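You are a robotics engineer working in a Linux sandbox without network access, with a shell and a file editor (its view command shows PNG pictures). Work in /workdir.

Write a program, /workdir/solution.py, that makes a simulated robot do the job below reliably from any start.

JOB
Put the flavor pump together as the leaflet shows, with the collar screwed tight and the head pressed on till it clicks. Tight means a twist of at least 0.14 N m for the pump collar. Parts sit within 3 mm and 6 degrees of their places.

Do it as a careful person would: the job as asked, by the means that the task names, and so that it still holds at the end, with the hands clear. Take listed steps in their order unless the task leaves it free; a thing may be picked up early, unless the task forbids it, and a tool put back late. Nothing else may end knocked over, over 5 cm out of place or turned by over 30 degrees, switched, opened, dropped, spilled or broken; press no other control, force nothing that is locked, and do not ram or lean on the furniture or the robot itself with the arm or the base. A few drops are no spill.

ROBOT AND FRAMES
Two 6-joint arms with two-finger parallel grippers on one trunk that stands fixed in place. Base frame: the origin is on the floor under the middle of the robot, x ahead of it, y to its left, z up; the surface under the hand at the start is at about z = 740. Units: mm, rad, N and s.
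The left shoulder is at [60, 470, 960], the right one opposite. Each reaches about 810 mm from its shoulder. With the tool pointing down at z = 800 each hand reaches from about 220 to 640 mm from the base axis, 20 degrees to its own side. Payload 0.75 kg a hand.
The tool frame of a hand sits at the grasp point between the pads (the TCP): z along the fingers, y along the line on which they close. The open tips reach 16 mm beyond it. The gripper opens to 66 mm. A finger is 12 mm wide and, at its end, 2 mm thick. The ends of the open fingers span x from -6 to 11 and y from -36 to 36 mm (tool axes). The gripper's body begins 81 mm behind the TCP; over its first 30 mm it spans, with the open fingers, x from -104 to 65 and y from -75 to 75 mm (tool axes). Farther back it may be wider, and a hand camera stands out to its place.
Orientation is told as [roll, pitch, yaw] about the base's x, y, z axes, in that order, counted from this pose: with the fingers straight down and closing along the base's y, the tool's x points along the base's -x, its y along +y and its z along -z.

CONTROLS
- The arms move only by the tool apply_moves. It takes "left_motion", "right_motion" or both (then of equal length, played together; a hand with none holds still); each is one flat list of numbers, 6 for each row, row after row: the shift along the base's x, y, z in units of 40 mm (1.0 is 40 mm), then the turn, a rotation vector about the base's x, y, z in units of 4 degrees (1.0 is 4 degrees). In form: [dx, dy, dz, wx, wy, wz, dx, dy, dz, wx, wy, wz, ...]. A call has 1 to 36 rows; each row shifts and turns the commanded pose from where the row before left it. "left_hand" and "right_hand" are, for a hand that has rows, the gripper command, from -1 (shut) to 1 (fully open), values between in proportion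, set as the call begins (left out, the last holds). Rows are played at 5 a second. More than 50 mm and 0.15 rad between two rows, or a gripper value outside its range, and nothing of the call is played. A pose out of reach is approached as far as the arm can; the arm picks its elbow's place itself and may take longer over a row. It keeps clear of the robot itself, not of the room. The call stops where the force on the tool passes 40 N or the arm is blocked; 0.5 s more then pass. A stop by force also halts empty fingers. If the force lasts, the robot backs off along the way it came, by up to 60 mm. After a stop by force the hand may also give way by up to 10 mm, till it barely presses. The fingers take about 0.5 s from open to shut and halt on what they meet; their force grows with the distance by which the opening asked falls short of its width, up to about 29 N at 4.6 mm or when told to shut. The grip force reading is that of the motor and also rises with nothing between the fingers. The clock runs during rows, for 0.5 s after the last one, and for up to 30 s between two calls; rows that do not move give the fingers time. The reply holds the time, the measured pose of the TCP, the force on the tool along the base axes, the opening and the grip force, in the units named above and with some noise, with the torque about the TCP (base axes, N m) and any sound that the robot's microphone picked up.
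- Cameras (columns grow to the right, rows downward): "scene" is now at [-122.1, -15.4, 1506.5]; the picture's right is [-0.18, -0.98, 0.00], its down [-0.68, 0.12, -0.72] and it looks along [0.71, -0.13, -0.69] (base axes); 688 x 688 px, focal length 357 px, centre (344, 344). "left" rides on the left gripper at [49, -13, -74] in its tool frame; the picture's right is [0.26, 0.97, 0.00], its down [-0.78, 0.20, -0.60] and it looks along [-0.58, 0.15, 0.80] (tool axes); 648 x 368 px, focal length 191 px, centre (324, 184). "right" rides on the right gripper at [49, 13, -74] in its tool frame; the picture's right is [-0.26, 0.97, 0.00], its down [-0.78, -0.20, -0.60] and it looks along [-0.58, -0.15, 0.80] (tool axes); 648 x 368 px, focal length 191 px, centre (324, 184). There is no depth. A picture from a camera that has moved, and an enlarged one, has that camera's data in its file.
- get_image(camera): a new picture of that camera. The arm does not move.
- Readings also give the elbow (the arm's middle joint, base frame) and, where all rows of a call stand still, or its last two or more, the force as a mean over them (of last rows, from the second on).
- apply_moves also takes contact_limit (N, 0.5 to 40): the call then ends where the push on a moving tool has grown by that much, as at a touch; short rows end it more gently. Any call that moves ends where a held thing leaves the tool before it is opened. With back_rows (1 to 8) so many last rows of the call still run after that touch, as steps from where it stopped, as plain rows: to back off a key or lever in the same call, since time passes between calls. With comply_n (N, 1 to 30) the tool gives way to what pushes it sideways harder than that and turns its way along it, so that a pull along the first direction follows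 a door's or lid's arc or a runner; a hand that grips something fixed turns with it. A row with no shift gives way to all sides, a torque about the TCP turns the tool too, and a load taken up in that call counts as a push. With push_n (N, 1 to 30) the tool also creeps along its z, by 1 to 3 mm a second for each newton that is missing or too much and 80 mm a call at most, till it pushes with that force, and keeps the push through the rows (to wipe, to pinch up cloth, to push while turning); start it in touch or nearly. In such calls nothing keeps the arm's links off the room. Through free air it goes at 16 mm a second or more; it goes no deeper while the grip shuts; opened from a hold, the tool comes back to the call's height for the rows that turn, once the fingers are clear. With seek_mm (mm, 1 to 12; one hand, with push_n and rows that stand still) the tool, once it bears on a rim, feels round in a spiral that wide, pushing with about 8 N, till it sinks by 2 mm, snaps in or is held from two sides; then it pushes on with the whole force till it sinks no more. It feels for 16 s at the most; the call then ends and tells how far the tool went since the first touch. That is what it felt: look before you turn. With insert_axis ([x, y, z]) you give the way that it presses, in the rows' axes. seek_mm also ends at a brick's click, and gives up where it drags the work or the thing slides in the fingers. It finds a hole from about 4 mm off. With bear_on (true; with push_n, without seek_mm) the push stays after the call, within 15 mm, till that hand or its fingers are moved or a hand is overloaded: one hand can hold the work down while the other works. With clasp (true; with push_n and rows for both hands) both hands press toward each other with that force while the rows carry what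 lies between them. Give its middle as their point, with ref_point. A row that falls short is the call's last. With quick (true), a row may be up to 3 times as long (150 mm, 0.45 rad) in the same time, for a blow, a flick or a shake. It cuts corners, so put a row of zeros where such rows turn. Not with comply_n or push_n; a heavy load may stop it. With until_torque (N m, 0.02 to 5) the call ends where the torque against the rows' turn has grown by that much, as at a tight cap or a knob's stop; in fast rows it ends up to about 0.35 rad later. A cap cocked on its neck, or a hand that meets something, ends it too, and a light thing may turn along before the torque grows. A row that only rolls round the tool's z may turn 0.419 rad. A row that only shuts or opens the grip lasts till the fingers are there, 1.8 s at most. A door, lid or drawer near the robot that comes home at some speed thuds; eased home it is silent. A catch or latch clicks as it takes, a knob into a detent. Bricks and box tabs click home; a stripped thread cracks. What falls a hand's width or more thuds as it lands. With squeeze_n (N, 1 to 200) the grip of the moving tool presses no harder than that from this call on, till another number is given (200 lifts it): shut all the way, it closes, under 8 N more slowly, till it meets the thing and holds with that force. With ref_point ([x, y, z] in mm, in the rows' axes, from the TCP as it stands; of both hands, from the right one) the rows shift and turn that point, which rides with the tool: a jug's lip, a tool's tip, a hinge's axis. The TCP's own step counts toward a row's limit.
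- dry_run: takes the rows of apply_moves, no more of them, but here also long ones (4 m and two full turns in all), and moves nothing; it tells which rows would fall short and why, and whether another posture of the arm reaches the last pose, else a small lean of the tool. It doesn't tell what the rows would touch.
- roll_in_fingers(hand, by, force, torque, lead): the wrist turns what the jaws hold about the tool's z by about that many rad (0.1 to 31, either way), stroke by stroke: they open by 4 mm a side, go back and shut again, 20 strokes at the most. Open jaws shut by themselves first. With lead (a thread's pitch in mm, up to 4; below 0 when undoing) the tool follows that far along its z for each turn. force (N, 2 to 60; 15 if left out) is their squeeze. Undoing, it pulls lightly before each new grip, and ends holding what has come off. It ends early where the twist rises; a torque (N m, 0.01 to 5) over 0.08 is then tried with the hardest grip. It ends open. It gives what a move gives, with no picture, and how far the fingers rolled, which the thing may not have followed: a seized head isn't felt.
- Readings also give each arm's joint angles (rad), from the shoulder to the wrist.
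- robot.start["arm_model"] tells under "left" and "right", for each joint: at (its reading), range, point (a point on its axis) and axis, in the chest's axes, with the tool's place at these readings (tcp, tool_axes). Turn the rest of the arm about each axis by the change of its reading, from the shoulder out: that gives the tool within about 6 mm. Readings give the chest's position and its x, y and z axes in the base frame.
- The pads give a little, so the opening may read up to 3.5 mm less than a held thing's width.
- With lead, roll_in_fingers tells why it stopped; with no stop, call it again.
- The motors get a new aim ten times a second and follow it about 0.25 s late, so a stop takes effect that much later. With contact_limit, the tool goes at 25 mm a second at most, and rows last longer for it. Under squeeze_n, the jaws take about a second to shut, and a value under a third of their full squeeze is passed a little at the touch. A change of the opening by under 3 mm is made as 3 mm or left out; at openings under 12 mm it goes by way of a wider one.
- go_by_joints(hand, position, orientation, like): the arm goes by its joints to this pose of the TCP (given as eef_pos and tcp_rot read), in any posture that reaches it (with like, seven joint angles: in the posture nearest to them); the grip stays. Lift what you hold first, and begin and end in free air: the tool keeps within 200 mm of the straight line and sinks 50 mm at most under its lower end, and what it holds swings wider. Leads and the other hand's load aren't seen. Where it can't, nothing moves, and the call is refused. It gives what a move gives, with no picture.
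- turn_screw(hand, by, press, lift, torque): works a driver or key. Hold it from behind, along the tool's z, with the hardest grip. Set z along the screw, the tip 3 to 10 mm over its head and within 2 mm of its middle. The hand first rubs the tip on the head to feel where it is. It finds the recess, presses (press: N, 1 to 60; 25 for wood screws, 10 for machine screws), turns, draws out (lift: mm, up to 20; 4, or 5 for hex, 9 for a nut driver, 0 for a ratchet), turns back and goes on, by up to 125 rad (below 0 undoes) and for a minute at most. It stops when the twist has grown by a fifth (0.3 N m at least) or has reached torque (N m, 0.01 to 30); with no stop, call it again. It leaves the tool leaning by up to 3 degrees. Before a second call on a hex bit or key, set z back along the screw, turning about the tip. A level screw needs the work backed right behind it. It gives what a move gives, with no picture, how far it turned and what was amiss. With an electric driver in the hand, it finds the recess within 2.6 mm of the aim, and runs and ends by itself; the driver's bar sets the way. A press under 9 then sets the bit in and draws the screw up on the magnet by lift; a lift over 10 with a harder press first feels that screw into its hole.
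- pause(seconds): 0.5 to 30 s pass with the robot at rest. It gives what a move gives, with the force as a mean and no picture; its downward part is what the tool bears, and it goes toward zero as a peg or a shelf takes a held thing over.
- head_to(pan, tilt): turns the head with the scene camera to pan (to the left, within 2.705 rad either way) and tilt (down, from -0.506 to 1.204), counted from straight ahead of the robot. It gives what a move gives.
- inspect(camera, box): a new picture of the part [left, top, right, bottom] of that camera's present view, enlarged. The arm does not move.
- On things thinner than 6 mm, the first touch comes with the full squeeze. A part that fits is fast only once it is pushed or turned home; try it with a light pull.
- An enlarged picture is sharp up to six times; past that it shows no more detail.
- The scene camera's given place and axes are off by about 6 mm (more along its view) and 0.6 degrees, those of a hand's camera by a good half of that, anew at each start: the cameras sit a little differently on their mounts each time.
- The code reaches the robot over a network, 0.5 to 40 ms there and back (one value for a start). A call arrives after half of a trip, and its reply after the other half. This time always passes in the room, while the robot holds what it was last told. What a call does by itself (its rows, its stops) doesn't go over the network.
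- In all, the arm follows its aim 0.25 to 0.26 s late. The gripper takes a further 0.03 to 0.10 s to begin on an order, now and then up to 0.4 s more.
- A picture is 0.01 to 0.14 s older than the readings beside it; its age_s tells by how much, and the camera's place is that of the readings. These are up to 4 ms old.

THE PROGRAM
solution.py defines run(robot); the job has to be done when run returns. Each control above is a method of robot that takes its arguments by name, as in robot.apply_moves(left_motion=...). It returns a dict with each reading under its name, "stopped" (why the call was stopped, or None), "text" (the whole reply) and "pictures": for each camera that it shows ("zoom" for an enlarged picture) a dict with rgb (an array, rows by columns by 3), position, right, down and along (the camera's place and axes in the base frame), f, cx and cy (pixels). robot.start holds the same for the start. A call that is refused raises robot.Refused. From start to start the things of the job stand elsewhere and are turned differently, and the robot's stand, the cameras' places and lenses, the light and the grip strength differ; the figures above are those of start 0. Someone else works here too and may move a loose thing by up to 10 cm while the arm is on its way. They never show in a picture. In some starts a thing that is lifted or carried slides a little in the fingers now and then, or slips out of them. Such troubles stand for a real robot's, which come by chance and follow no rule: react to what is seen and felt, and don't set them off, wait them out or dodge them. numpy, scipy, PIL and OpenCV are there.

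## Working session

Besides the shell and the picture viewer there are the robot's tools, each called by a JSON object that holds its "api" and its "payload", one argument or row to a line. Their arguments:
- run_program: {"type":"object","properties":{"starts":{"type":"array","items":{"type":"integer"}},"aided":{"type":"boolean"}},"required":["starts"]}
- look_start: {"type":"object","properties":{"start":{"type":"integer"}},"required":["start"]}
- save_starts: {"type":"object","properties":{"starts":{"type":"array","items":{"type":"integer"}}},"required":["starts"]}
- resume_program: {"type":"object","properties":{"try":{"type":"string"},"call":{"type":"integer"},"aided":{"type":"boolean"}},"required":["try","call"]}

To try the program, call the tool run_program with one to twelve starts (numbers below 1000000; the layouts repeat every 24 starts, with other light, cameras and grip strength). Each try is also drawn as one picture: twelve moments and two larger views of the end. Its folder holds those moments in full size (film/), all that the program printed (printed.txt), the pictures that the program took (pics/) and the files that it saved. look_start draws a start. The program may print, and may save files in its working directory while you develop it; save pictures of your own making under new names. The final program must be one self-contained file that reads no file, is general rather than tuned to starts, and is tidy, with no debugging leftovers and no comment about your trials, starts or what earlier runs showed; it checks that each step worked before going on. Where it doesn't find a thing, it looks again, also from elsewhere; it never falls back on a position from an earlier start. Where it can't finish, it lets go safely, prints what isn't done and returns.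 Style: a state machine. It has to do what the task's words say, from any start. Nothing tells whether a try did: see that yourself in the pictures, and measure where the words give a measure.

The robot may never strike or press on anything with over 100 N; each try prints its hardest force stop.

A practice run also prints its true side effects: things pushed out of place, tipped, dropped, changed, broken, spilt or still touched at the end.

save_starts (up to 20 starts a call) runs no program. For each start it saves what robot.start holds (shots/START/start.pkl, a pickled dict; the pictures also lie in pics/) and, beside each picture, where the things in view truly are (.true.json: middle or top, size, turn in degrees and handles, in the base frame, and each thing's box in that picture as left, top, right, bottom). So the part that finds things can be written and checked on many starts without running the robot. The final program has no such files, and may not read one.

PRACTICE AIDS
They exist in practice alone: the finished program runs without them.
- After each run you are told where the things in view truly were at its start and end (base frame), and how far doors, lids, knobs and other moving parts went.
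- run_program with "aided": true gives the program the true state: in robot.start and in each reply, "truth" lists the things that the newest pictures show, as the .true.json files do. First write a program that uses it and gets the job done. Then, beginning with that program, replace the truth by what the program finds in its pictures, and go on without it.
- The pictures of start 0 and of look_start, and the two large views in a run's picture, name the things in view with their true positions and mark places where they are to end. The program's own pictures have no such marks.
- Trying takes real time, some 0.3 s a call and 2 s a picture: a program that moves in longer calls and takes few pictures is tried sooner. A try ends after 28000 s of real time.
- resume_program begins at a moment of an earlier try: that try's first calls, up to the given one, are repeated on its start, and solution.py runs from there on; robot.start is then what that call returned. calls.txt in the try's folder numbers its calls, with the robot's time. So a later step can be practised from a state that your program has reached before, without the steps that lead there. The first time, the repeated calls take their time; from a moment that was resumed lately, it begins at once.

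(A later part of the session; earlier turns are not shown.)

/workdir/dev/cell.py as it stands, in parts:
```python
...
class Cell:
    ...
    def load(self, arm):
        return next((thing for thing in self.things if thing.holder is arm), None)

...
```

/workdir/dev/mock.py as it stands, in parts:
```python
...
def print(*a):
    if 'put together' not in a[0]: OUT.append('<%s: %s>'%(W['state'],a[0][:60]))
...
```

{"api": "run_program", "payload": {
  "starts": [35,73,78,100,128,129,130,131,132,133],
  "aided": true
}}

```text
start 35: the program ran to its end; ended at 1709 s after 1119 calls; force stops 0; side effects: none; picture: runs/032_start35/film.png
truly, at the start (base frame, mm): pump stand middle [563.0, -48.0, 755.0], turned -66.0 degrees; square pump jar middle [669.0, 111.0, 792.0], turned -50.0 degrees; pump barrel middle [568.0, -197.0, 801.0], turned -59.0 degrees; return spring middle [594.0, -240.0, 781.0], turned -59.0 degrees; pump plunger middle [617.0, -279.0, 800.0], turned -59.0 degrees; dose ring middle [397.0, -82.0, 747.0], turned -123.0 degrees; dosing cup middle [482.0, 180.0, 766.0], turned -68.0 degrees; pump collar middle [661.0, 208.0, 757.0], turned -76.0 degrees; pump head middle [424.0, -331.0, 754.0], turned -15.0 degrees; drying block middle [604.0, -257.0, 757.0], turned -59.0 degrees
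truly, at the end (base frame, mm): pump stand middle [563.0, -48.0, 755.0], turned -66.0 degrees; square pump jar middle [601.0, -32.0, 800.0], turned 23.0 degrees; pump barrel middle [601.0, -32.0, 814.0], turned -111.0 degrees; pump plunger middle [600.0, -32.0, 886.0], turned -89.0 degrees; dose ring middle [601.0, -32.0, 880.0], turned 159.0 degrees; dosing cup middle [531.0, -63.0, 786.0], turned -145.0 degrees; pump collar middle [601.0, -32.0, 856.0], turned -121.0 degrees; pump head middle [569.0, -45.0, 922.0], turned -67.0 degrees; hub cap middle [468.0, 445.0, 748.0], turned -90.0 degrees; wing nut middle [463.0, 515.0, 750.0], turned -20.0 degrees; crank grip middle [543.0, 460.0, 760.0], turned -90.0 degrees; wing nut middle [463.0, 590.0, 750.0], turned -70.0 degrees; churn crank middle [545.0, 562.0, 754.0], turned -85.0 degrees; drying block middle [604.0, -258.0, 757.0], turned -59.0 degrees; churn bridge middle [628.0, 515.0, 746.0], turned -93.0 degrees
Setback: the fingers missed the jar
The pump is put together.

start 73: the program ran to its end; ended at 1362 s after 933 calls; force stops 0; side effects: none; picture: runs/032_start73/film.png
truly, at the start (base frame, mm): pump stand middle [500.0, -46.0, 755.0], turned -112.0 degrees; square pump jar middle [580.0, 109.0, 792.0], turned -79.0 degrees; pump barrel middle [572.0, -201.0, 801.0], turned -59.0 degrees; return spring middle [598.0, -244.0, 781.0], turned -59.0 degrees; pump plunger middle [621.0, -282.0, 800.0], turned -59.0 degrees; dose ring middle [347.0, -132.0, 747.0], turned -117.0 degrees; dosing cup middle [490.0, 105.0, 766.0], turned -90.0 degrees; pump collar middle [547.0, 199.0, 757.0], turned -126.0 degrees; pump head middle [419.0, -275.0, 754.0], turned 6.0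 degrees; drying block middle [608.0, -261.0, 757.0], turned -59.0 degrees
truly, at the end (base frame, mm): pump stand middle [500.0, -46.0, 755.0], turned -112.0 degrees; square pump jar middle [539.0, -62.0, 800.0], turned -113.0 degrees; pump barrel middle [539.0, -62.0, 814.0], turned -6.0 degrees; pump plunger middle [538.0, -61.0, 886.0], turned -75.0 degrees; dose ring middle [539.0, -62.0, 880.0], turned 160.0 degrees; dosing cup middle [468.0, -34.0, 786.0], turned -131.0 degrees; pump collar middle [539.0, -62.0, 856.0], turned -95.0 degrees; pump head middle [508.0, -49.0, 923.0], turned -112.0 degrees; hub cap middle [468.0, 445.0, 748.0], turned -90.0 degrees; wing nut middle [463.0, 515.0, 750.0], turned -20.0 degrees; crank grip middle [543.0, 460.0, 760.0], turned -90.0 degrees; wing nut middle [463.0, 590.0, 750.0], turned -70.0 degrees; churn crank middle [545.0, 562.0, 754.0], turned -85.0 degrees; drying block middle [607.0, -263.0, 757.0], turned -58.0 degrees; churn bridge middle [628.0, 515.0, 746.0], turned -93.0 degrees
The pump is put together.

start 78: the program ran to its end; ended at 1484 s after 1011 calls; force stops 0; side effects: none; picture: runs/032_start78/film.png
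truly, at the start (base frame, mm): pump stand middle [502.0, -62.0, 755.0], turned -75.0 degrees; square pump jar middle [580.0, 80.0, 792.0], turned -77.0 degrees; pump barrel middle [572.0, -224.0, 801.0], turned -94.0 degrees; return spring middle [568.0, -274.0, 781.0], turned -94.0 degrees; pump plunger middle [565.0, -319.0, 800.0], turned -94.0 degrees; dose ring middle [402.0, -190.0, 747.0], turned -87.0 degrees; dosing cup middle [360.0, 42.0, 766.0], turned -77.0 degrees; pump collar middle [542.0, 237.0, 757.0], turned -124.0 degrees; pump head middle [429.0, -300.0, 754.0], turned -29.0 degrees; drying block middle [567.0, -294.0, 757.0], turned -94.0 degrees
truly, at the end (base frame, mm): pump stand middle [502.0, -62.0, 755.0], turned -75.0 degrees; square pump jar middle [543.0, -52.0, 800.0], turned -76.0 degrees; pump barrel middle [543.0, -51.0, 814.0], turned -105.0 degrees; pump plunger middle [542.0, -51.0, 886.0], turned -101.0 degrees; dose ring middle [543.0, -51.0, 880.0], turned -12.0 degrees; dosing cup middle [468.0, -71.0, 786.0], turned -89.0 degrees; pump collar middle [543.0, -52.0, 856.0], turned 139.0 degrees; pump head middle [510.0, -60.0, 922.0], turned -75.0 degrees; hub cap middle [468.0, 445.0, 748.0], turned -90.0 degrees; wing nut middle [463.0, 515.0, 750.0], turned -20.0 degrees; crank grip middle [543.0, 460.0, 760.0], turned -90.0 degrees; drying block middle [566.0, -294.0, 757.0], turned -92.0 degrees; wing nut middle [463.0, 590.0, 750.0], turned -70.0 degrees; churn crank middle [545.0, 562.0, 754.0], turned -85.0 degrees; churn bridge middle [628.0, 515.0, 746.0], turned -93.0 degrees
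Setback: the head isn't where it was
The pump is put together.

start 100: the program ran to its end; ended at 1386 s after 925 calls; force stops 0; side effects: none; picture: runs/032_start100/film.png
truly, at the start (base frame, mm): pump stand middle [505.0, -16.0, 755.0], turned -60.0 degrees; square pump jar middle [624.0, 132.0, 792.0], turned -64.0 degrees; pump barrel middle [618.0, -237.0, 801.0], turned -109.0 degrees; return spring middle [601.0, -284.0, 781.0], turned -109.0 degrees; pump plunger middle [586.0, -326.0, 800.0], turned -109.0 degrees; dose ring middle [565.0, -157.0, 747.0], turned -115.0 degrees; dosing cup middle [434.0, 162.0, 766.0], turned -111.0 degrees; pump collar middle [495.0, 251.0, 757.0], turned -74.0 degrees; pump head middle [352.0, -268.0, 754.0], turned -5.0 degrees; drying block middle [595.0, -303.0, 757.0], turned -109.0 degrees
truly, at the end (base frame, mm): pump stand middle [505.0, -16.0, 755.0], turned -60.0 degrees; square pump jar middle [541.0, 5.0, 800.0], turned -61.0 degrees; pump barrel middle [541.0, 5.0, 814.0], turned -116.0 degrees; pump plunger middle [541.0, 5.0, 886.0], turned -146.0 degrees; dose ring middle [541.0, 6.0, 880.0], turned -74.0 degrees; dosing cup middle [476.0, -34.0, 786.0], turned -171.0 degrees; pump collar middle [541.0, 5.0, 856.0], turned -36.0 degrees; pump head middle [511.0, -11.0, 922.0], turned -61.0 degrees; hub cap middle [468.0, 445.0, 748.0], turned -90.0 degrees; wing nut middle [463.0, 515.0, 750.0], turned -20.0 degrees; crank grip middle [543.0, 460.0, 760.0], turned -90.0 degrees; wing nut middle [463.0, 590.0, 750.0], turned -70.0 degrees; drying block middle [595.0, -303.0, 757.0], turned -109.0 degrees; churn crank middle [545.0, 562.0, 754.0], turned -85.0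 degrees; churn bridge middle [628.0, 515.0, 746.0], turned -93.0 degrees; churn tub middle [513.0, 750.0, 828.0], turned -90.0 degrees
The pump is put together.

start 128: the program ran to its end; ended at 1404 s after 967 calls; force stops 0; side effects: none; picture: runs/032_start128/film.png
truly, at the start (base frame, mm): pump stand middle [516.0, -20.0, 755.0], turned -119.0 degrees; square pump jar middle [643.0, 123.0, 792.0], turned -62.0 degrees; pump barrel middle [570.0, -224.0, 801.0], turned -68.0 degrees; return spring middle [589.0, -270.0, 781.0], turned -68.0 degrees; pump plunger middle [606.0, -312.0, 800.0], turned -68.0 degrees; dose ring middle [374.0, -107.0, 747.0], turned -90.0 degrees; dosing cup middle [518.0, 143.0, 766.0], turned -108.0 degrees; pump collar middle [547.0, 243.0, 757.0], turned -75.0 degrees; pump head middle [371.0, -303.0, 754.0], turned 10.0 degrees; drying block middle [596.0, -289.0, 757.0], turned -68.0 degrees
truly, at the end (base frame, mm): pump stand middle [516.0, -20.0, 755.0], turned -119.0 degrees; square pump jar middle [552.0, -40.0, 800.0], turned -120.0 degrees; pump barrel middle [552.0, -40.0, 814.0], turned -11.0 degrees; pump plunger middle [552.0, -40.0, 886.0], turned -13.0 degrees; dose ring middle [552.0, -40.0, 880.0], turned -20.0 degrees; dosing cup middle [486.0, -3.0, 786.0], turned -86.0 degrees; pump collar middle [552.0, -40.0, 856.0], turned -45.0 degrees; pump head middle [523.0, -23.0, 922.0], turned -120.0 degrees; hub cap middle [468.0, 445.0, 748.0], turned -90.0 degrees; wing nut middle [463.0, 515.0, 750.0], turned -20.0 degrees; crank grip middle [543.0, 460.0, 760.0], turned -90.0 degrees; wing nut middle [463.0, 590.0, 750.0], turned -70.0 degrees; drying block middle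 [596.0, -291.0, 757.0], turned -67.0 degrees; churn crank middle [545.0, 562.0, 754.0], turned -85.0 degrees; churn bridge middle [628.0, 515.0, 746.0], turned -93.0 degrees
The pump is put together.

start 129: the program ran to its end; ended at 1586 s after 989 calls; force stops 0; side effects: none; picture: runs/032_start129/film.png
truly, at the start (base frame, mm): pump stand middle [569.0, -60.0, 755.0], turned -82.0 degrees; square pump jar middle [477.0, 62.0, 792.0], turned -99.0 degrees; pump barrel middle [563.0, -200.0, 801.0], turned -81.0 degrees; return spring middle [570.0, -249.0, 781.0], turned -81.0 degrees; pump plunger middle [577.0, -294.0, 800.0], turned -81.0 degrees; dose ring middle [468.0, -157.0, 747.0], turned -127.0 degrees; dosing cup middle [381.0, 34.0, 766.0], turned -68.0 degrees; pump collar middle [573.0, 93.0, 757.0], turned -125.0 degrees; pump head middle [491.0, -357.0, 754.0], turned 5.0 degrees; drying block middle [573.0, -269.0, 757.0], turned -81.0 degrees
truly, at the end (base frame, mm): pump stand middle [569.0, -60.0, 755.0], turned -82.0 degrees; square pump jar middle [611.0, -54.0, 800.0], turned -84.0 degrees; pump barrel middle [611.0, -53.0, 814.0], turned -30.0 degrees; pump plunger middle [610.0, -54.0, 886.0], turned -14.0 degrees; dose ring middle [611.0, -53.0, 880.0], turned -60.0 degrees; dosing cup middle [535.0, -64.0, 786.0], turned -69.0 degrees; pump collar middle [611.0, -54.0, 856.0], turned -60.0 degrees; pump head middle [578.0, -58.0, 923.0], turned -82.0 degrees; hub cap middle [468.0, 445.0, 748.0], turned -90.0 degrees; wing nut middle [463.0, 515.0, 750.0], turned -20.0 degrees; crank grip middle [543.0, 460.0, 760.0], turned -90.0 degrees; wing nut middle [463.0, 590.0, 750.0], turned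 -70.0 degrees; drying block middle [574.0, -271.0, 757.0], turned -81.0 degrees; churn crank middle [545.0, 562.0, 754.0], turned -85.0 degrees; churn bridge middle [628.0, 515.0, 746.0], turned -93.0 degrees
Setback: the head isn't where it was
The pump is put together.

start 130: the program ran to its end; ended at 1332 s after 914 calls; force stops 0; side effects: none; picture: runs/032_start130/film.png
truly, at the start (base frame, mm): pump stand middle [477.0, -46.0, 755.0], turned -91.0 degrees; square pump jar middle [641.0, 66.0, 792.0], turned -74.0 degrees; pump barrel middle [673.0, -198.0, 801.0], turned -118.0 degrees; return spring middle [649.0, -242.0, 781.0], turned -118.0 degrees; pump plunger middle [629.0, -282.0, 800.0], turned -118.0 degrees; dose ring middle [523.0, -166.0, 747.0], turned -71.0 degrees; dosing cup middle [445.0, 143.0, 766.0], turned -93.0 degrees; pump collar middle [503.0, 236.0, 757.0], turned -114.0 degrees; pump head middle [358.0, -240.0, 754.0], turned -40.0 degrees; drying block middle [640.0, -260.0, 757.0], turned -118.0 degrees
truly, at the end (base frame, mm): pump stand middle [477.0, -46.0, 755.0], turned -91.0 degrees; square pump jar middle [519.0, -47.0, 800.0], turned -93.0 degrees; pump barrel middle [520.0, -46.0, 814.0], turned -99.0 degrees; pump plunger middle [519.0, -46.0, 886.0], turned -118.0 degrees; dose ring middle [519.0, -46.0, 881.0], turned -122.0 degrees; dosing cup middle [443.0, -46.0, 786.0], turned -148.0 degrees; pump collar middle [519.0, -47.0, 856.0], turned -71.0 degrees; pump head middle [485.0, -46.0, 922.0], turned -91.0 degrees; hub cap middle [468.0, 445.0, 748.0], turned -90.0 degrees; wing nut middle [463.0, 515.0, 750.0], turned -20.0 degrees; crank grip middle [543.0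, 460.0, 760.0], turned -90.0 degrees; wing nut middle [463.0, 590.0, 750.0], turned -70.0 degrees; churn crank middle [545.0, 562.0, 754.0], turned -85.0 degrees; churn bridge middle [628.0, 515.0, 746.0], turned -93.0 degrees; drying block middle [639.0, -260.0, 757.0], turned -117.0 degrees
The pump is put together.

start 131: the program ran to its end; ended at 1605 s after 1045 calls; force stops 0; side effects: none; picture: runs/032_start131/film.png
truly, at the start (base frame, mm): pump stand middle [563.0, -48.0, 755.0], turned -66.0 degrees; square pump jar middle [669.0, 111.0, 792.0], turned -50.0 degrees; pump barrel middle [568.0, -197.0, 801.0], turned -59.0 degrees; return spring middle [594.0, -240.0, 781.0], turned -59.0 degrees; pump plunger middle [617.0, -278.0, 800.0], turned -59.0 degrees; dose ring middle [397.0, -82.0, 747.0], turned -123.0 degrees; dosing cup middle [482.0, 180.0, 766.0], turned -68.0 degrees; pump collar middle [661.0, 208.0, 757.0], turned -76.0 degrees; pump head middle [424.0, -331.0, 754.0], turned -15.0 degrees; drying block middle [604.0, -257.0, 757.0], turned -59.0 degrees; hub cap middle [468.0, 445.0, 748.0], turned -90.0 degrees
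truly, at the end (base frame, mm): pump stand middle [563.0, -48.0, 755.0], turned -66.0 degrees; square pump jar middle [602.0, -31.0, 800.0], turned -68.0 degrees; pump barrel middle [601.0, -31.0, 814.0], turned -120.0 degrees; pump plunger middle [601.0, -31.0, 886.0], turned -105.0 degrees; dose ring middle [601.0, -31.0, 880.0], turned 158.0 degrees; dosing cup middle [532.0, -63.0, 786.0], turned -145.0 degrees; pump collar middle [602.0, -31.0, 856.0], turned -134.0 degrees; pump head middle [570.0, -45.0, 922.0], turned -67.0 degrees; hub cap middle [468.0, 445.0, 748.0], turned -90.0 degrees; wing nut middle [463.0, 515.0, 750.0], turned -20.0 degrees; crank grip middle [543.0, 460.0, 760.0], turned -90.0 degrees; wing nut middle [463.0, 590.0, 750.0], turned -70.0 degrees; churn crank middle [545.0, 562.0, 754.0], turned -85.0 degrees; drying block middle [604.0, -256.0, 757.0], turned -59.0 degrees; churn bridge middle [628.0, 515.0, 746.0], turned -93.0 degrees
The pump is put together.

start 132: the program ran to its end; ended at 1441 s after 1020 calls; force stops 0; side effects: none; picture: runs/032_start132/film.png
truly, at the start (base frame, mm): pump stand middle [483.0, -82.0, 755.0], turned -94.0 degrees; square pump jar middle [576.0, 109.0, 792.0], turned -97.0 degrees; pump barrel middle [624.0, -226.0, 801.0], turned -82.0 degrees; return spring middle [631.0, -275.0, 781.0], turned -82.0 degrees; pump plunger middle [638.0, -320.0, 800.0], turned -82.0 degrees; dose ring middle [554.0, -212.0, 747.0], turned -82.0 degrees; dosing cup middle [452.0, 121.0, 766.0], turned -121.0 degrees; pump collar middle [539.0, 216.0, 757.0], turned -69.0 degrees; pump head middle [398.0, -260.0, 754.0], turned 17.0 degrees; drying block middle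 [634.0, -295.0, 757.0], turned -82.0 degrees
truly, at the end (base frame, mm): pump stand middle [483.0, -82.0, 755.0], turned -94.0 degrees; square pump jar middle [524.0, -85.0, 800.0], turned -95.0 degrees; pump barrel middle [524.0, -84.0, 814.0], turned -93.0 degrees; return spring middle [524.0, -85.0, 830.0], turned -33.0 degrees; pump plunger middle [523.0, -84.0, 886.0], turned -44.0 degrees; dose ring middle [524.0, -84.0, 881.0], turned -118.0 degrees; dosing cup middle [448.0, -80.0, 786.0], turned 173.0 degrees; pump collar middle [524.0, -85.0, 856.0], turned -110.0 degrees; pump head middle [489.0, -82.0, 922.0], turned -94.0 degrees; hub cap middle [468.0, 445.0, 748.0], turned -90.0 degrees; wing nut middle [463.0, 515.0, 750.0], turned -20.0 degrees; crank grip middle [543.0, 460.0, 760.0], turned -90.0 degrees; wing nut middle [463.0, 590.0, 750.0], turned -70.0 degrees; churn crank middle [545.0, 562.0, 754.0], turned -85.0 degrees; drying block middle [634.0, -295.0, 757.0], turned -83.0 degrees; churn bridge middle [628.0, 515.0, 746.0], turned -93.0 degrees
The pump is put together.

start 133: the program ran to its end; ended at 1345 s after 918 calls; force stops 0; side effects: none; picture: runs/032_start133/film.png
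truly, at the start (base frame, mm): pump stand middle [498.0, -54.0, 755.0], turned -96.0 degrees; square pump jar middle [621.0, 117.0, 792.0], turned -62.0 degrees; pump barrel middle [586.0, -230.0, 801.0], turned -98.0 degrees; return spring middle [579.0, -280.0, 781.0], turned -98.0 degrees; pump plunger middle [572.0, -324.0, 800.0], turned -98.0 degrees; dose ring middle [485.0, -196.0, 747.0], turned -120.0 degrees; dosing cup middle [540.0, 123.0, 766.0], turned -102.0 degrees; pump collar middle [543.0, 253.0, 757.0], turned -121.0 degrees; pump head middle [464.0, -288.0, 754.0], turned -20.0 degrees; drying block middle [576.0, -299.0, 757.0], turned -98.0 degrees
truly, at the end (base frame, mm): pump stand middle [499.0, -54.0, 755.0], turned -96.0 degrees; square pump jar middle [540.0, -59.0, 800.0], turned -97.0 degrees; pump barrel middle [541.0, -58.0, 814.0], turned -52.0 degrees; pump plunger middle [539.0, -59.0, 886.0], turned -37.0 degrees; dose ring middle [540.0, -59.0, 880.0], turned -63.0 degrees; dosing cup middle [464.0, -51.0, 786.0], turned -85.0 degrees; pump collar middle [540.0, -59.0, 856.0], turned -78.0 degrees; pump head middle [505.0, -55.0, 922.0], turned -96.0 degrees; hub cap middle [468.0, 445.0, 748.0], turned -90.0 degrees; wing nut middle [463.0, 515.0, 750.0], turned -20.0 degrees; crank grip middle [543.0, 460.0, 760.0], turned -90.0 degrees; wing nut middle [463.0, 590.0, 750.0], turned -70.0 degrees; drying block middle [576.0, -301.0, 757.0], turned -98.0 degrees; churn crank middle [545.0, 562.0, 754.0], turned -85.0 degrees; churn bridge middle [628.0, 515.0, 746.0], turned -93.0 degrees; churn tub middle [513.0, 750.0, 828.0], turned -90.0 degrees
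The pump is put together.
```

```bash
cd /workdir/runs; grep -n -B12 -A22 '!! Setback' 032_start35/say.txt | cut -c1-190 | head -60; for s in 78 129; do echo == $s; grep -n -B7 -A12 '!! Setback' 032_start$s/say.txt | cut -c1-190; done
```

```text
5-  plan left 7.27 50.0 99 [  0.   0.   1. 400.  60. 740.]
6-    0 jar [0.45] [-1.4 -1.2  0.5 -0.2  0.1  2.4]
7-    1 jar [0.45 0.33] [ 0.2 -0.2 -0.3 -0.3  0.1 -0. ]
8-  gripped [ 0.28 -0.07 -0.92] 34.8
9-SET_DOWN jar call 62 t 119 cpu 17 MB 247
10-    2 jar [0.54] [-0.2  0.2  0.5 -0.1  0.5  0.5]
11-SURVEY jar call 76 t 142 cpu 17 MB 247
12-PICK jar call 81 t 151 cpu 19 MB 247
13-  plan right 5.12 50.0 99 
14-    3 jar [0.53] [ 1.1 -0.8 -0.3 -0.2  0.1 -1.3]
15-    4 jar [0.53 0.53] [-0.4 -0.3  0.6 -0.2  0.2 -0.2]
16-  gripped [-0.18  1.05  2.17] 49.6
17:!! Setback: the fingers missed the jar
18-RECOVER jar call 111 t 192 cpu 20 MB 247
19-SURVEY jar call 116 t 199 cpu 20 MB 247
20-PICK jar call 121 t 208 cpu 21 MB 247
21-  plan right 5.15 50.0 99 
22-    5 jar [0.53] [ 0.3 -1.2  0.  -0.2  0.3  0.3]
23-    6 jar [0.53 0.41] [ 0.   0.3  0.3 -0.1  0.2  0. ]
24-  gripped [0.87 0.22 1.12] 35.7
25-INSERT jar call 153 t 251 cpu 22 MB 247
26-    8 jar [0.48 0.62 0.52 0.56] [-0.7 -0.2  0.7  0.  -0.6  1. ] [-1.1 -0.2 -0.7  0.1 -0.   0.2]
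27-    10 jar [0.46 0.69 0.53 0.55] [-0.5  0.1  0.2 -0.3  0.2  0.1] [ 0.1 -0.7  0.8 -0.  -0.  -0.1]
28-  sunk 19.27 [-4.49 -2.8 ] 6.98 35.7
29-CHECK jar call 194 t 304 cpu 25 MB 247
30-    12 jar [0.36 0.69 0.43 0.73] [ 0.8  0.5  1.4 -0.1 -0.2  2.4] [ 0.8  1.   0.5  0.1 -0.   0.1]
31-  seated [ 0.21 -0.6   0.93] [-0.14 -0.21  2.26]
32-   truth jar [601.0, -32.0, 800.0] [748.0, 853.0] 25.0 0 @ 201
33-SURVEY barrel call 201 t 312 cpu 25 MB 247
34-PICK barrel call 206 t 322 cpu 27 MB 247
35-  plan right 7.85 55.0 105.5 
36-    13 block [0.95] [ 0.2  2.   0.5  0.  -0.1  0.2]
37-    14 barrel [0.78] [-0.1 -0.5  1.3  0.4 -0.  -0. ]
38-    15 barrel [0.77 0.59] [-0.3 -0.2 -0.5  0.3  0.  -0. ]
39-  gripped [-0.25  0.56 -1.32] 23.5
== 78
132-    73 cup [0.63 0.61 0.68 0.57] [ 0.3 -1.   0.8 -0.2  0.2  0. ] [ 0.3 -0.4 -0.1 -0.   0.1  0. ]
133-  seated [-0.07 -0.74  0.85] [-0.21  0.1   0.  ]
134-   truth cup [468.0, -71.0, 786.0] [760.0, 812.0] -89.0 0 @ 921
135-SURVEY head call 921 t 1307 cpu 50 MB 272
136-PICK head call 926 t 1320 cpu 51 MB 273
137-  plan right 3.74 40.0 24 
138-    74 head [0.13] [-11.3  11.6   0.7  -0.   -0.    1.4]
139:!! Setback: the head isn't where it was
140-RECOVER head call 930 t 1331 cpu 52 MB 273
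141-SURVEY head call 932 t 1332 cpu 52 MB 273
142-  made out 75 head [ 413. -212.  760.] [ 408.61 -237.    754.44] [(125, 0, 18, 57)]
143-   truth head [411.0, -238.0, 754.0] [740.0, 768.0] -14.0 0 @ 945
144-PICK head call 945 t 1364 cpu 87 MB 305
145-  plan right 3.49 40.0 24 
146-    76 head [0.79] [-0.1  0.   0.7 -0.1 -0.1  0. ]
147-    77 head [0.79 0.79] [-0.   0.   0.3 -0.1 -0.1  0. ]
148-  gripped [-0.2  -0.02 -0.12] 30.2
149-INSERT head call 965 t 1417 cpu 88 MB 305
150-    79 head [0.78 0.62 0.89 0.73] [-3.6 -0.3  2.5 -1.9 -0.3 -2.6] [ 0.4 -0.5 -1.  -0.1 -0.   0. ]
151-    81 head [0.71 0.54 0.84 0.75] [-0.4  0.1  0.3 -0.5  0.2 -0. ] [ 0.3 -0.3  0.3 -0.2 -0.1  0. ]
== 129
141-    77 cup [0.68 0.61 0.74 0.6 ] [-1.2  0.4  0.5 -0.3  0.1  0. ] [-1.3  0.1 -0.6 -0.2 -0.1  0.2]
142-  seated [-0.25  0.18  0.87] [-0.13  0.2   0.  ]
143-   truth cup [535.0, -64.0, 786.0] [760.0, 812.0] -69.0 0 @ 894
144-SURVEY head call 894 t 1397 cpu 58 MB 272
145-PICK head call 899 t 1409 cpu 59 MB 277
146-  plan right 8.6 50.0 24 
147-    78 head [0.13] [-11.1  -1.9  -0.    0.   -0.1  -1. ]
148:!! Setback: the head isn't where it was
149-RECOVER head call 903 t 1421 cpu 60 MB 277
150-SURVEY head call 905 t 1422 cpu 60 MB 277
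151-  made out 79 head [ 431. -332.  760.] [ 449.12 -355.04  755.8 ] [(148, 0, -43, 78)]
152-   truth head [448.0, -358.0, 754.0] [740.0, 768.0] 34.0 0 @ 918
153-PICK head call 918 t 1455 cpu 97 MB 299
154-  plan right 6.91 50.46 24 
155-    80 head [0.79] [ 3.  -0.3 -0.3 -0.1 -0.   0.1]
156-    81 head [0.8  0.72] [ 0.1 -0.3 -0.3 -0.3 -0.1  0.1]
157-  gripped [ 0.66  0.1  -0.83] 32.0
158-INSERT head call 939 t 1512 cpu 98 MB 299
159-    83 head [0.69 0.68 0.74 0.66] [-0.7  0.2  0.1  0.2  0.2  0.7] [-0.6 -1.1  0.  -0.2 -0.   0. ]
160-    85 head [0.72 0.75 0.73 0.67] [ 0.   0.1 -0.  -0.1 -0.  -0.2] [-0.   0.1 -1.1 -0.  -0.  -0. ]
```

```bash
cd /workdir/runs; python3 - <<'E'
import pickle,numpy as np
np.set_printoptions(precision=2,suppress=True,linewidth=200)
L=pickle.load(open('032_start35/log.pkl','rb'))
for p in L['plays']:
    if 96<=p['n']<=116: print(p['n'],p['side'],p['rows'],p['tool'][:3,3],'gap',p['gap'],'push %.1f'%p['push'],p['force'],p['kw'],round(p['t'],1))
print([p['text'] for p in L['plays'] if p['n']==111])
E
sed -n 108,114p 032_start35/calls.txt | cut -c1-250
```

```text
96 right 2 [400.79  55.73 866.38] gap 49.9 push -0.5 [-0.6, -1.0, -0.4] {} 176.2
97 right 2 [402.07  55.32 866.22] gap 49.9 push -1.8 [0.3, 0.8, -1.9] {} 177.1
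98 right 2 [401.58  55.33 866.31] gap 49.9 push -1.3 [0.0, -0.6, -1.2] {} 178.1
99 right 2 [401.58  55.33 866.41] gap 49.9 push -0.1 [-0.6, -1.1, 0.0] {} 179.0
100 right 2 [401.48  55.35 866.61] gap 49.9 push -2.0 [-1.5, -2.5, -1.6] {} 180.0
101 right 2 [402.27  54.68 865.48] gap 49.9 push -0.7 [0.8, 2.6, -1.1] {} 180.9
102 right 2 [402.07  54.41 865.01] gap 49.9 push -1.3 [-1.1, -1.0, -1.1] {} 181.9
103 right 2 [401.77  54.43 865.12] gap 49.9 push -1.0 [0.0, -0.6, -1.0] {} 182.8
104 right 5 [401.99  55.14 853.9 ] gap 49.9 push 0.3 [-2.7, -2.7, 1.0] {'contact_limit': 12} 184.6
105 right 2 [402.49  55.13 853.  ] gap 49.9 push 0.5 [-2.0, -2.1, 1.0] {} 185.5
106 right 2 [402.39  55.12 849.69] gap 49.9 push 1.2 [-1.5, -2.5, 1.7] {} 186.5
107 right 2 [402.59  55.49 848.67] gap 49.9 push 0.3 [-2.4, -2.4, 0.9] {} 187.4
108 right 2 [402.8   55.67 848.12] gap 49.9 push 1.2 [-0.8, -1.0, 1.5] {} 188.4
109 right 2 [402.49  54.32 843.87] gap 49.9 push 1.4 [-1.5, -1.4, 1.8] {} 189.4
110 right 2 [402.39  54.61 843.77] gap 50.2 push 0.0 [1.7, 0.1, -0.3] {} 190.4
111 right 5 [402.3   54.79 843.94] gap 49.6 push 0.7 [1.7, 1.0, 0.4] {'right_hand': -1.0, 'squeeze_n': 200} 192.1
113 left 5 [ 369.38  403.77 1030.04] gap 65.8 push -0.4 [-1.1, 0.7, -0.8] {'left_hand': 0.9969696969696971} 194.6
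115 right 5 [401.1   54.65 843.84] gap 65.5 push 0.1 [-1.4, -0.7, 0.3] {'right_hand': 0.9878787878787878} 197.1
116 right 7 [401.07  54.3  872.09] gap 65.5 push -2.4 [0.6, 1.2, -2.7] {} 199.1
["clock: 192.1\nleft_eef_pos: [361.1, 405.5, 1025.2]\nleft_tcp_rot: [0.026, -0.202, -0.236]\nleft_wrist_force: [0.6, 0.4, -0.1]\nleft_mean force: [0.5, -0.18, -0.09]\nleft_torque: [0.01, -0.02, 0.05]\nleft_finger_gap: 49.9\nleft_grasp_force: 0.0\nleft_joint angles: [0.227, -0.291, 0.0, 2.007, -0.026, 1.223, 0.0]\nleft_elbow: [32.0, 476.8, 1263.9]\nright_eef_pos: [394.3, 57.3, 842.9]\nright_tcp_rot: [0.066, -0.864, 1.51]\nright_wrist_force: [1.7, 1.0, 0.4]\nright_mean force: [0.83, 0.75, 0.1]\nright_torque: [-0.08, -0.02, 0.03]\nright_finger_gap: 49.6\nright_grasp_force: 23.5\nright_joint angles: [0.838, 0.773, 0.0, 1.365, 1.122, 0.62, -1.534]\nright_elbow: [229.1, -283.0, 1133.2]\nright joints allow a turn about the tool's z of: [4.538, -1.396]\nchest position: [0.1, 0.1, 960.0]\nchest axes: [[1.0, 0.0, 0.0], [0.0, 1.0, 0.0], [0.0, 0.0, 1.0]]\nhead pan, tilt: [-0.236, 0.721]"]
108 188.4 s apply_moves
109 189.4 s apply_moves
110 190.4 s apply_moves
111 192.1 s apply_moves
112 192.9 s go_by_joints
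113 194.6 s apply_moves
114 195.4 s go_by_joints
```

```bash
cd /workdir/dev; rm -rf ../dev_c6; cp -r ../dev ../dev_c6; for f in kin vis arm shapes eyes scan world cell job; do grep -nE '^.{121,}$' $f.py | grep -vE '^[0-9]+: *(SAY\(|SHOW\(|TRACE\.|RATINGS\.|STROKES\.|ENTER\(|DEV\()' | sed "s/^/$f:/" | cut -c1-60; done | tr '\n' '|' | sed 's/  */ /g'; which black ruff autopep8 yapf 2>/dev/null; python3 -c "import black" 2>&1 | tail -1
```

```text
arm:42: return pose(self.reading("eef_pos"), Rotation|shapes:11:BARREL = Shape([Loft([(4, 0), (4, 29), (12.5, 37.3|shapes:17: [Loft([(5.55, 0), (5.55, 33), (6.6,|eyes:68: results = [fit(lambda x: [(p, fingers, inv(n|eyes:69: np.pad(start, (0, 3)), (4, 2,|eyes:83: guesses = [np.array([0, 0, 0, a, b, c]) for a in|eyes:88: results.append(fit(lambda x: [(picture, STAN|scan:28: return gather(picture, spots, [edges[k] for k in|scan:79: x, _, shares = fit(lambda x: [(self.picture,|scan:83: """Patches of a lost thing's colour and size|scan:139: score, spot = best_spot(spots, sum(match(p,|world:71: turns = [about(2, heading) @ about(1, lean)|world:82: risk: what it costs to lift a part with it that|world:107: return points[:, 2].min() < TABLE - 6 or any(s|world:113: if q is None or q[2] < 0.62 or q[4] < 0.25 or |world:139: for first, last in ((0, 0), (40, 0), (0, 40), |world:176: sight = min(clearance(apply(shifted(to|world:201: [*product(standing, (340, 400, 460), |world:240: if arm is self.arms[a] and alike(tool,|world:254: return Plan(total.min(), self.arms[take[0]|cell:27: self.cup = Thing("cup", CUP, STEEL, [Grip(40|cell:30: self.spring = Thing("spring", SPRING, STEEL,|cell:71: path = None if goal is None else route(arm, |cell:119: for swing, tilt, roll, height in product((-|cell:127: """Sets a hand up, too high to touch a lost|cell:162: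 return [Overview(self.scene.shoot(np.array(|cell:178: rating, place = pick_out(views, thing, thin|cell:192: raised = clearance(stretch, [(t.shape, t.po|cell:194: doubt = [4, 4, 4] + [0.12 if free else 1e-6|cell:200: counts = np.array([len(picture.outline(|cell:202: if fits and part.skin()[:, 0].mean() < |cell:221: if self.look_round(part, ray) and (stan|cell:257: guesses: further places to start the first |cell:261: moved = [np.linalg.norm((p.tools[lead] - pi|cell:264: fixed = [list(zip([t.shape for t in rest], |cell:327: tools = [pose([*first[:2, 3] - d * |cell:345: x = fit(lambda x: [(p, STAND, inv(self.scen|cell:354: if not self.overlook(arm, shifted(tool, UP |cell:359: self.travel(arm, self.lifted(arm, shifted(p|cell:388: """The doubt about a held part's pose, and |job:104: plan = Planner(cell.arms, step.part, cell.ob|job:146: apply(part.place(), np.arr|job:211: spreads = {part: [2.5, 2.5, 6, 0.03, 0.03, 0|job:216: return stand.pose @ inv(found[stand][0]) @ f|job:253: arm, tilt, (first, last) = plan_swing(cell.a|job:259: path = [arm.solve(tool(spin, down)) for |job:318: for action in [self.recover] + [self.set_dow|ModuleNotFoundError: No module named 'black'
```

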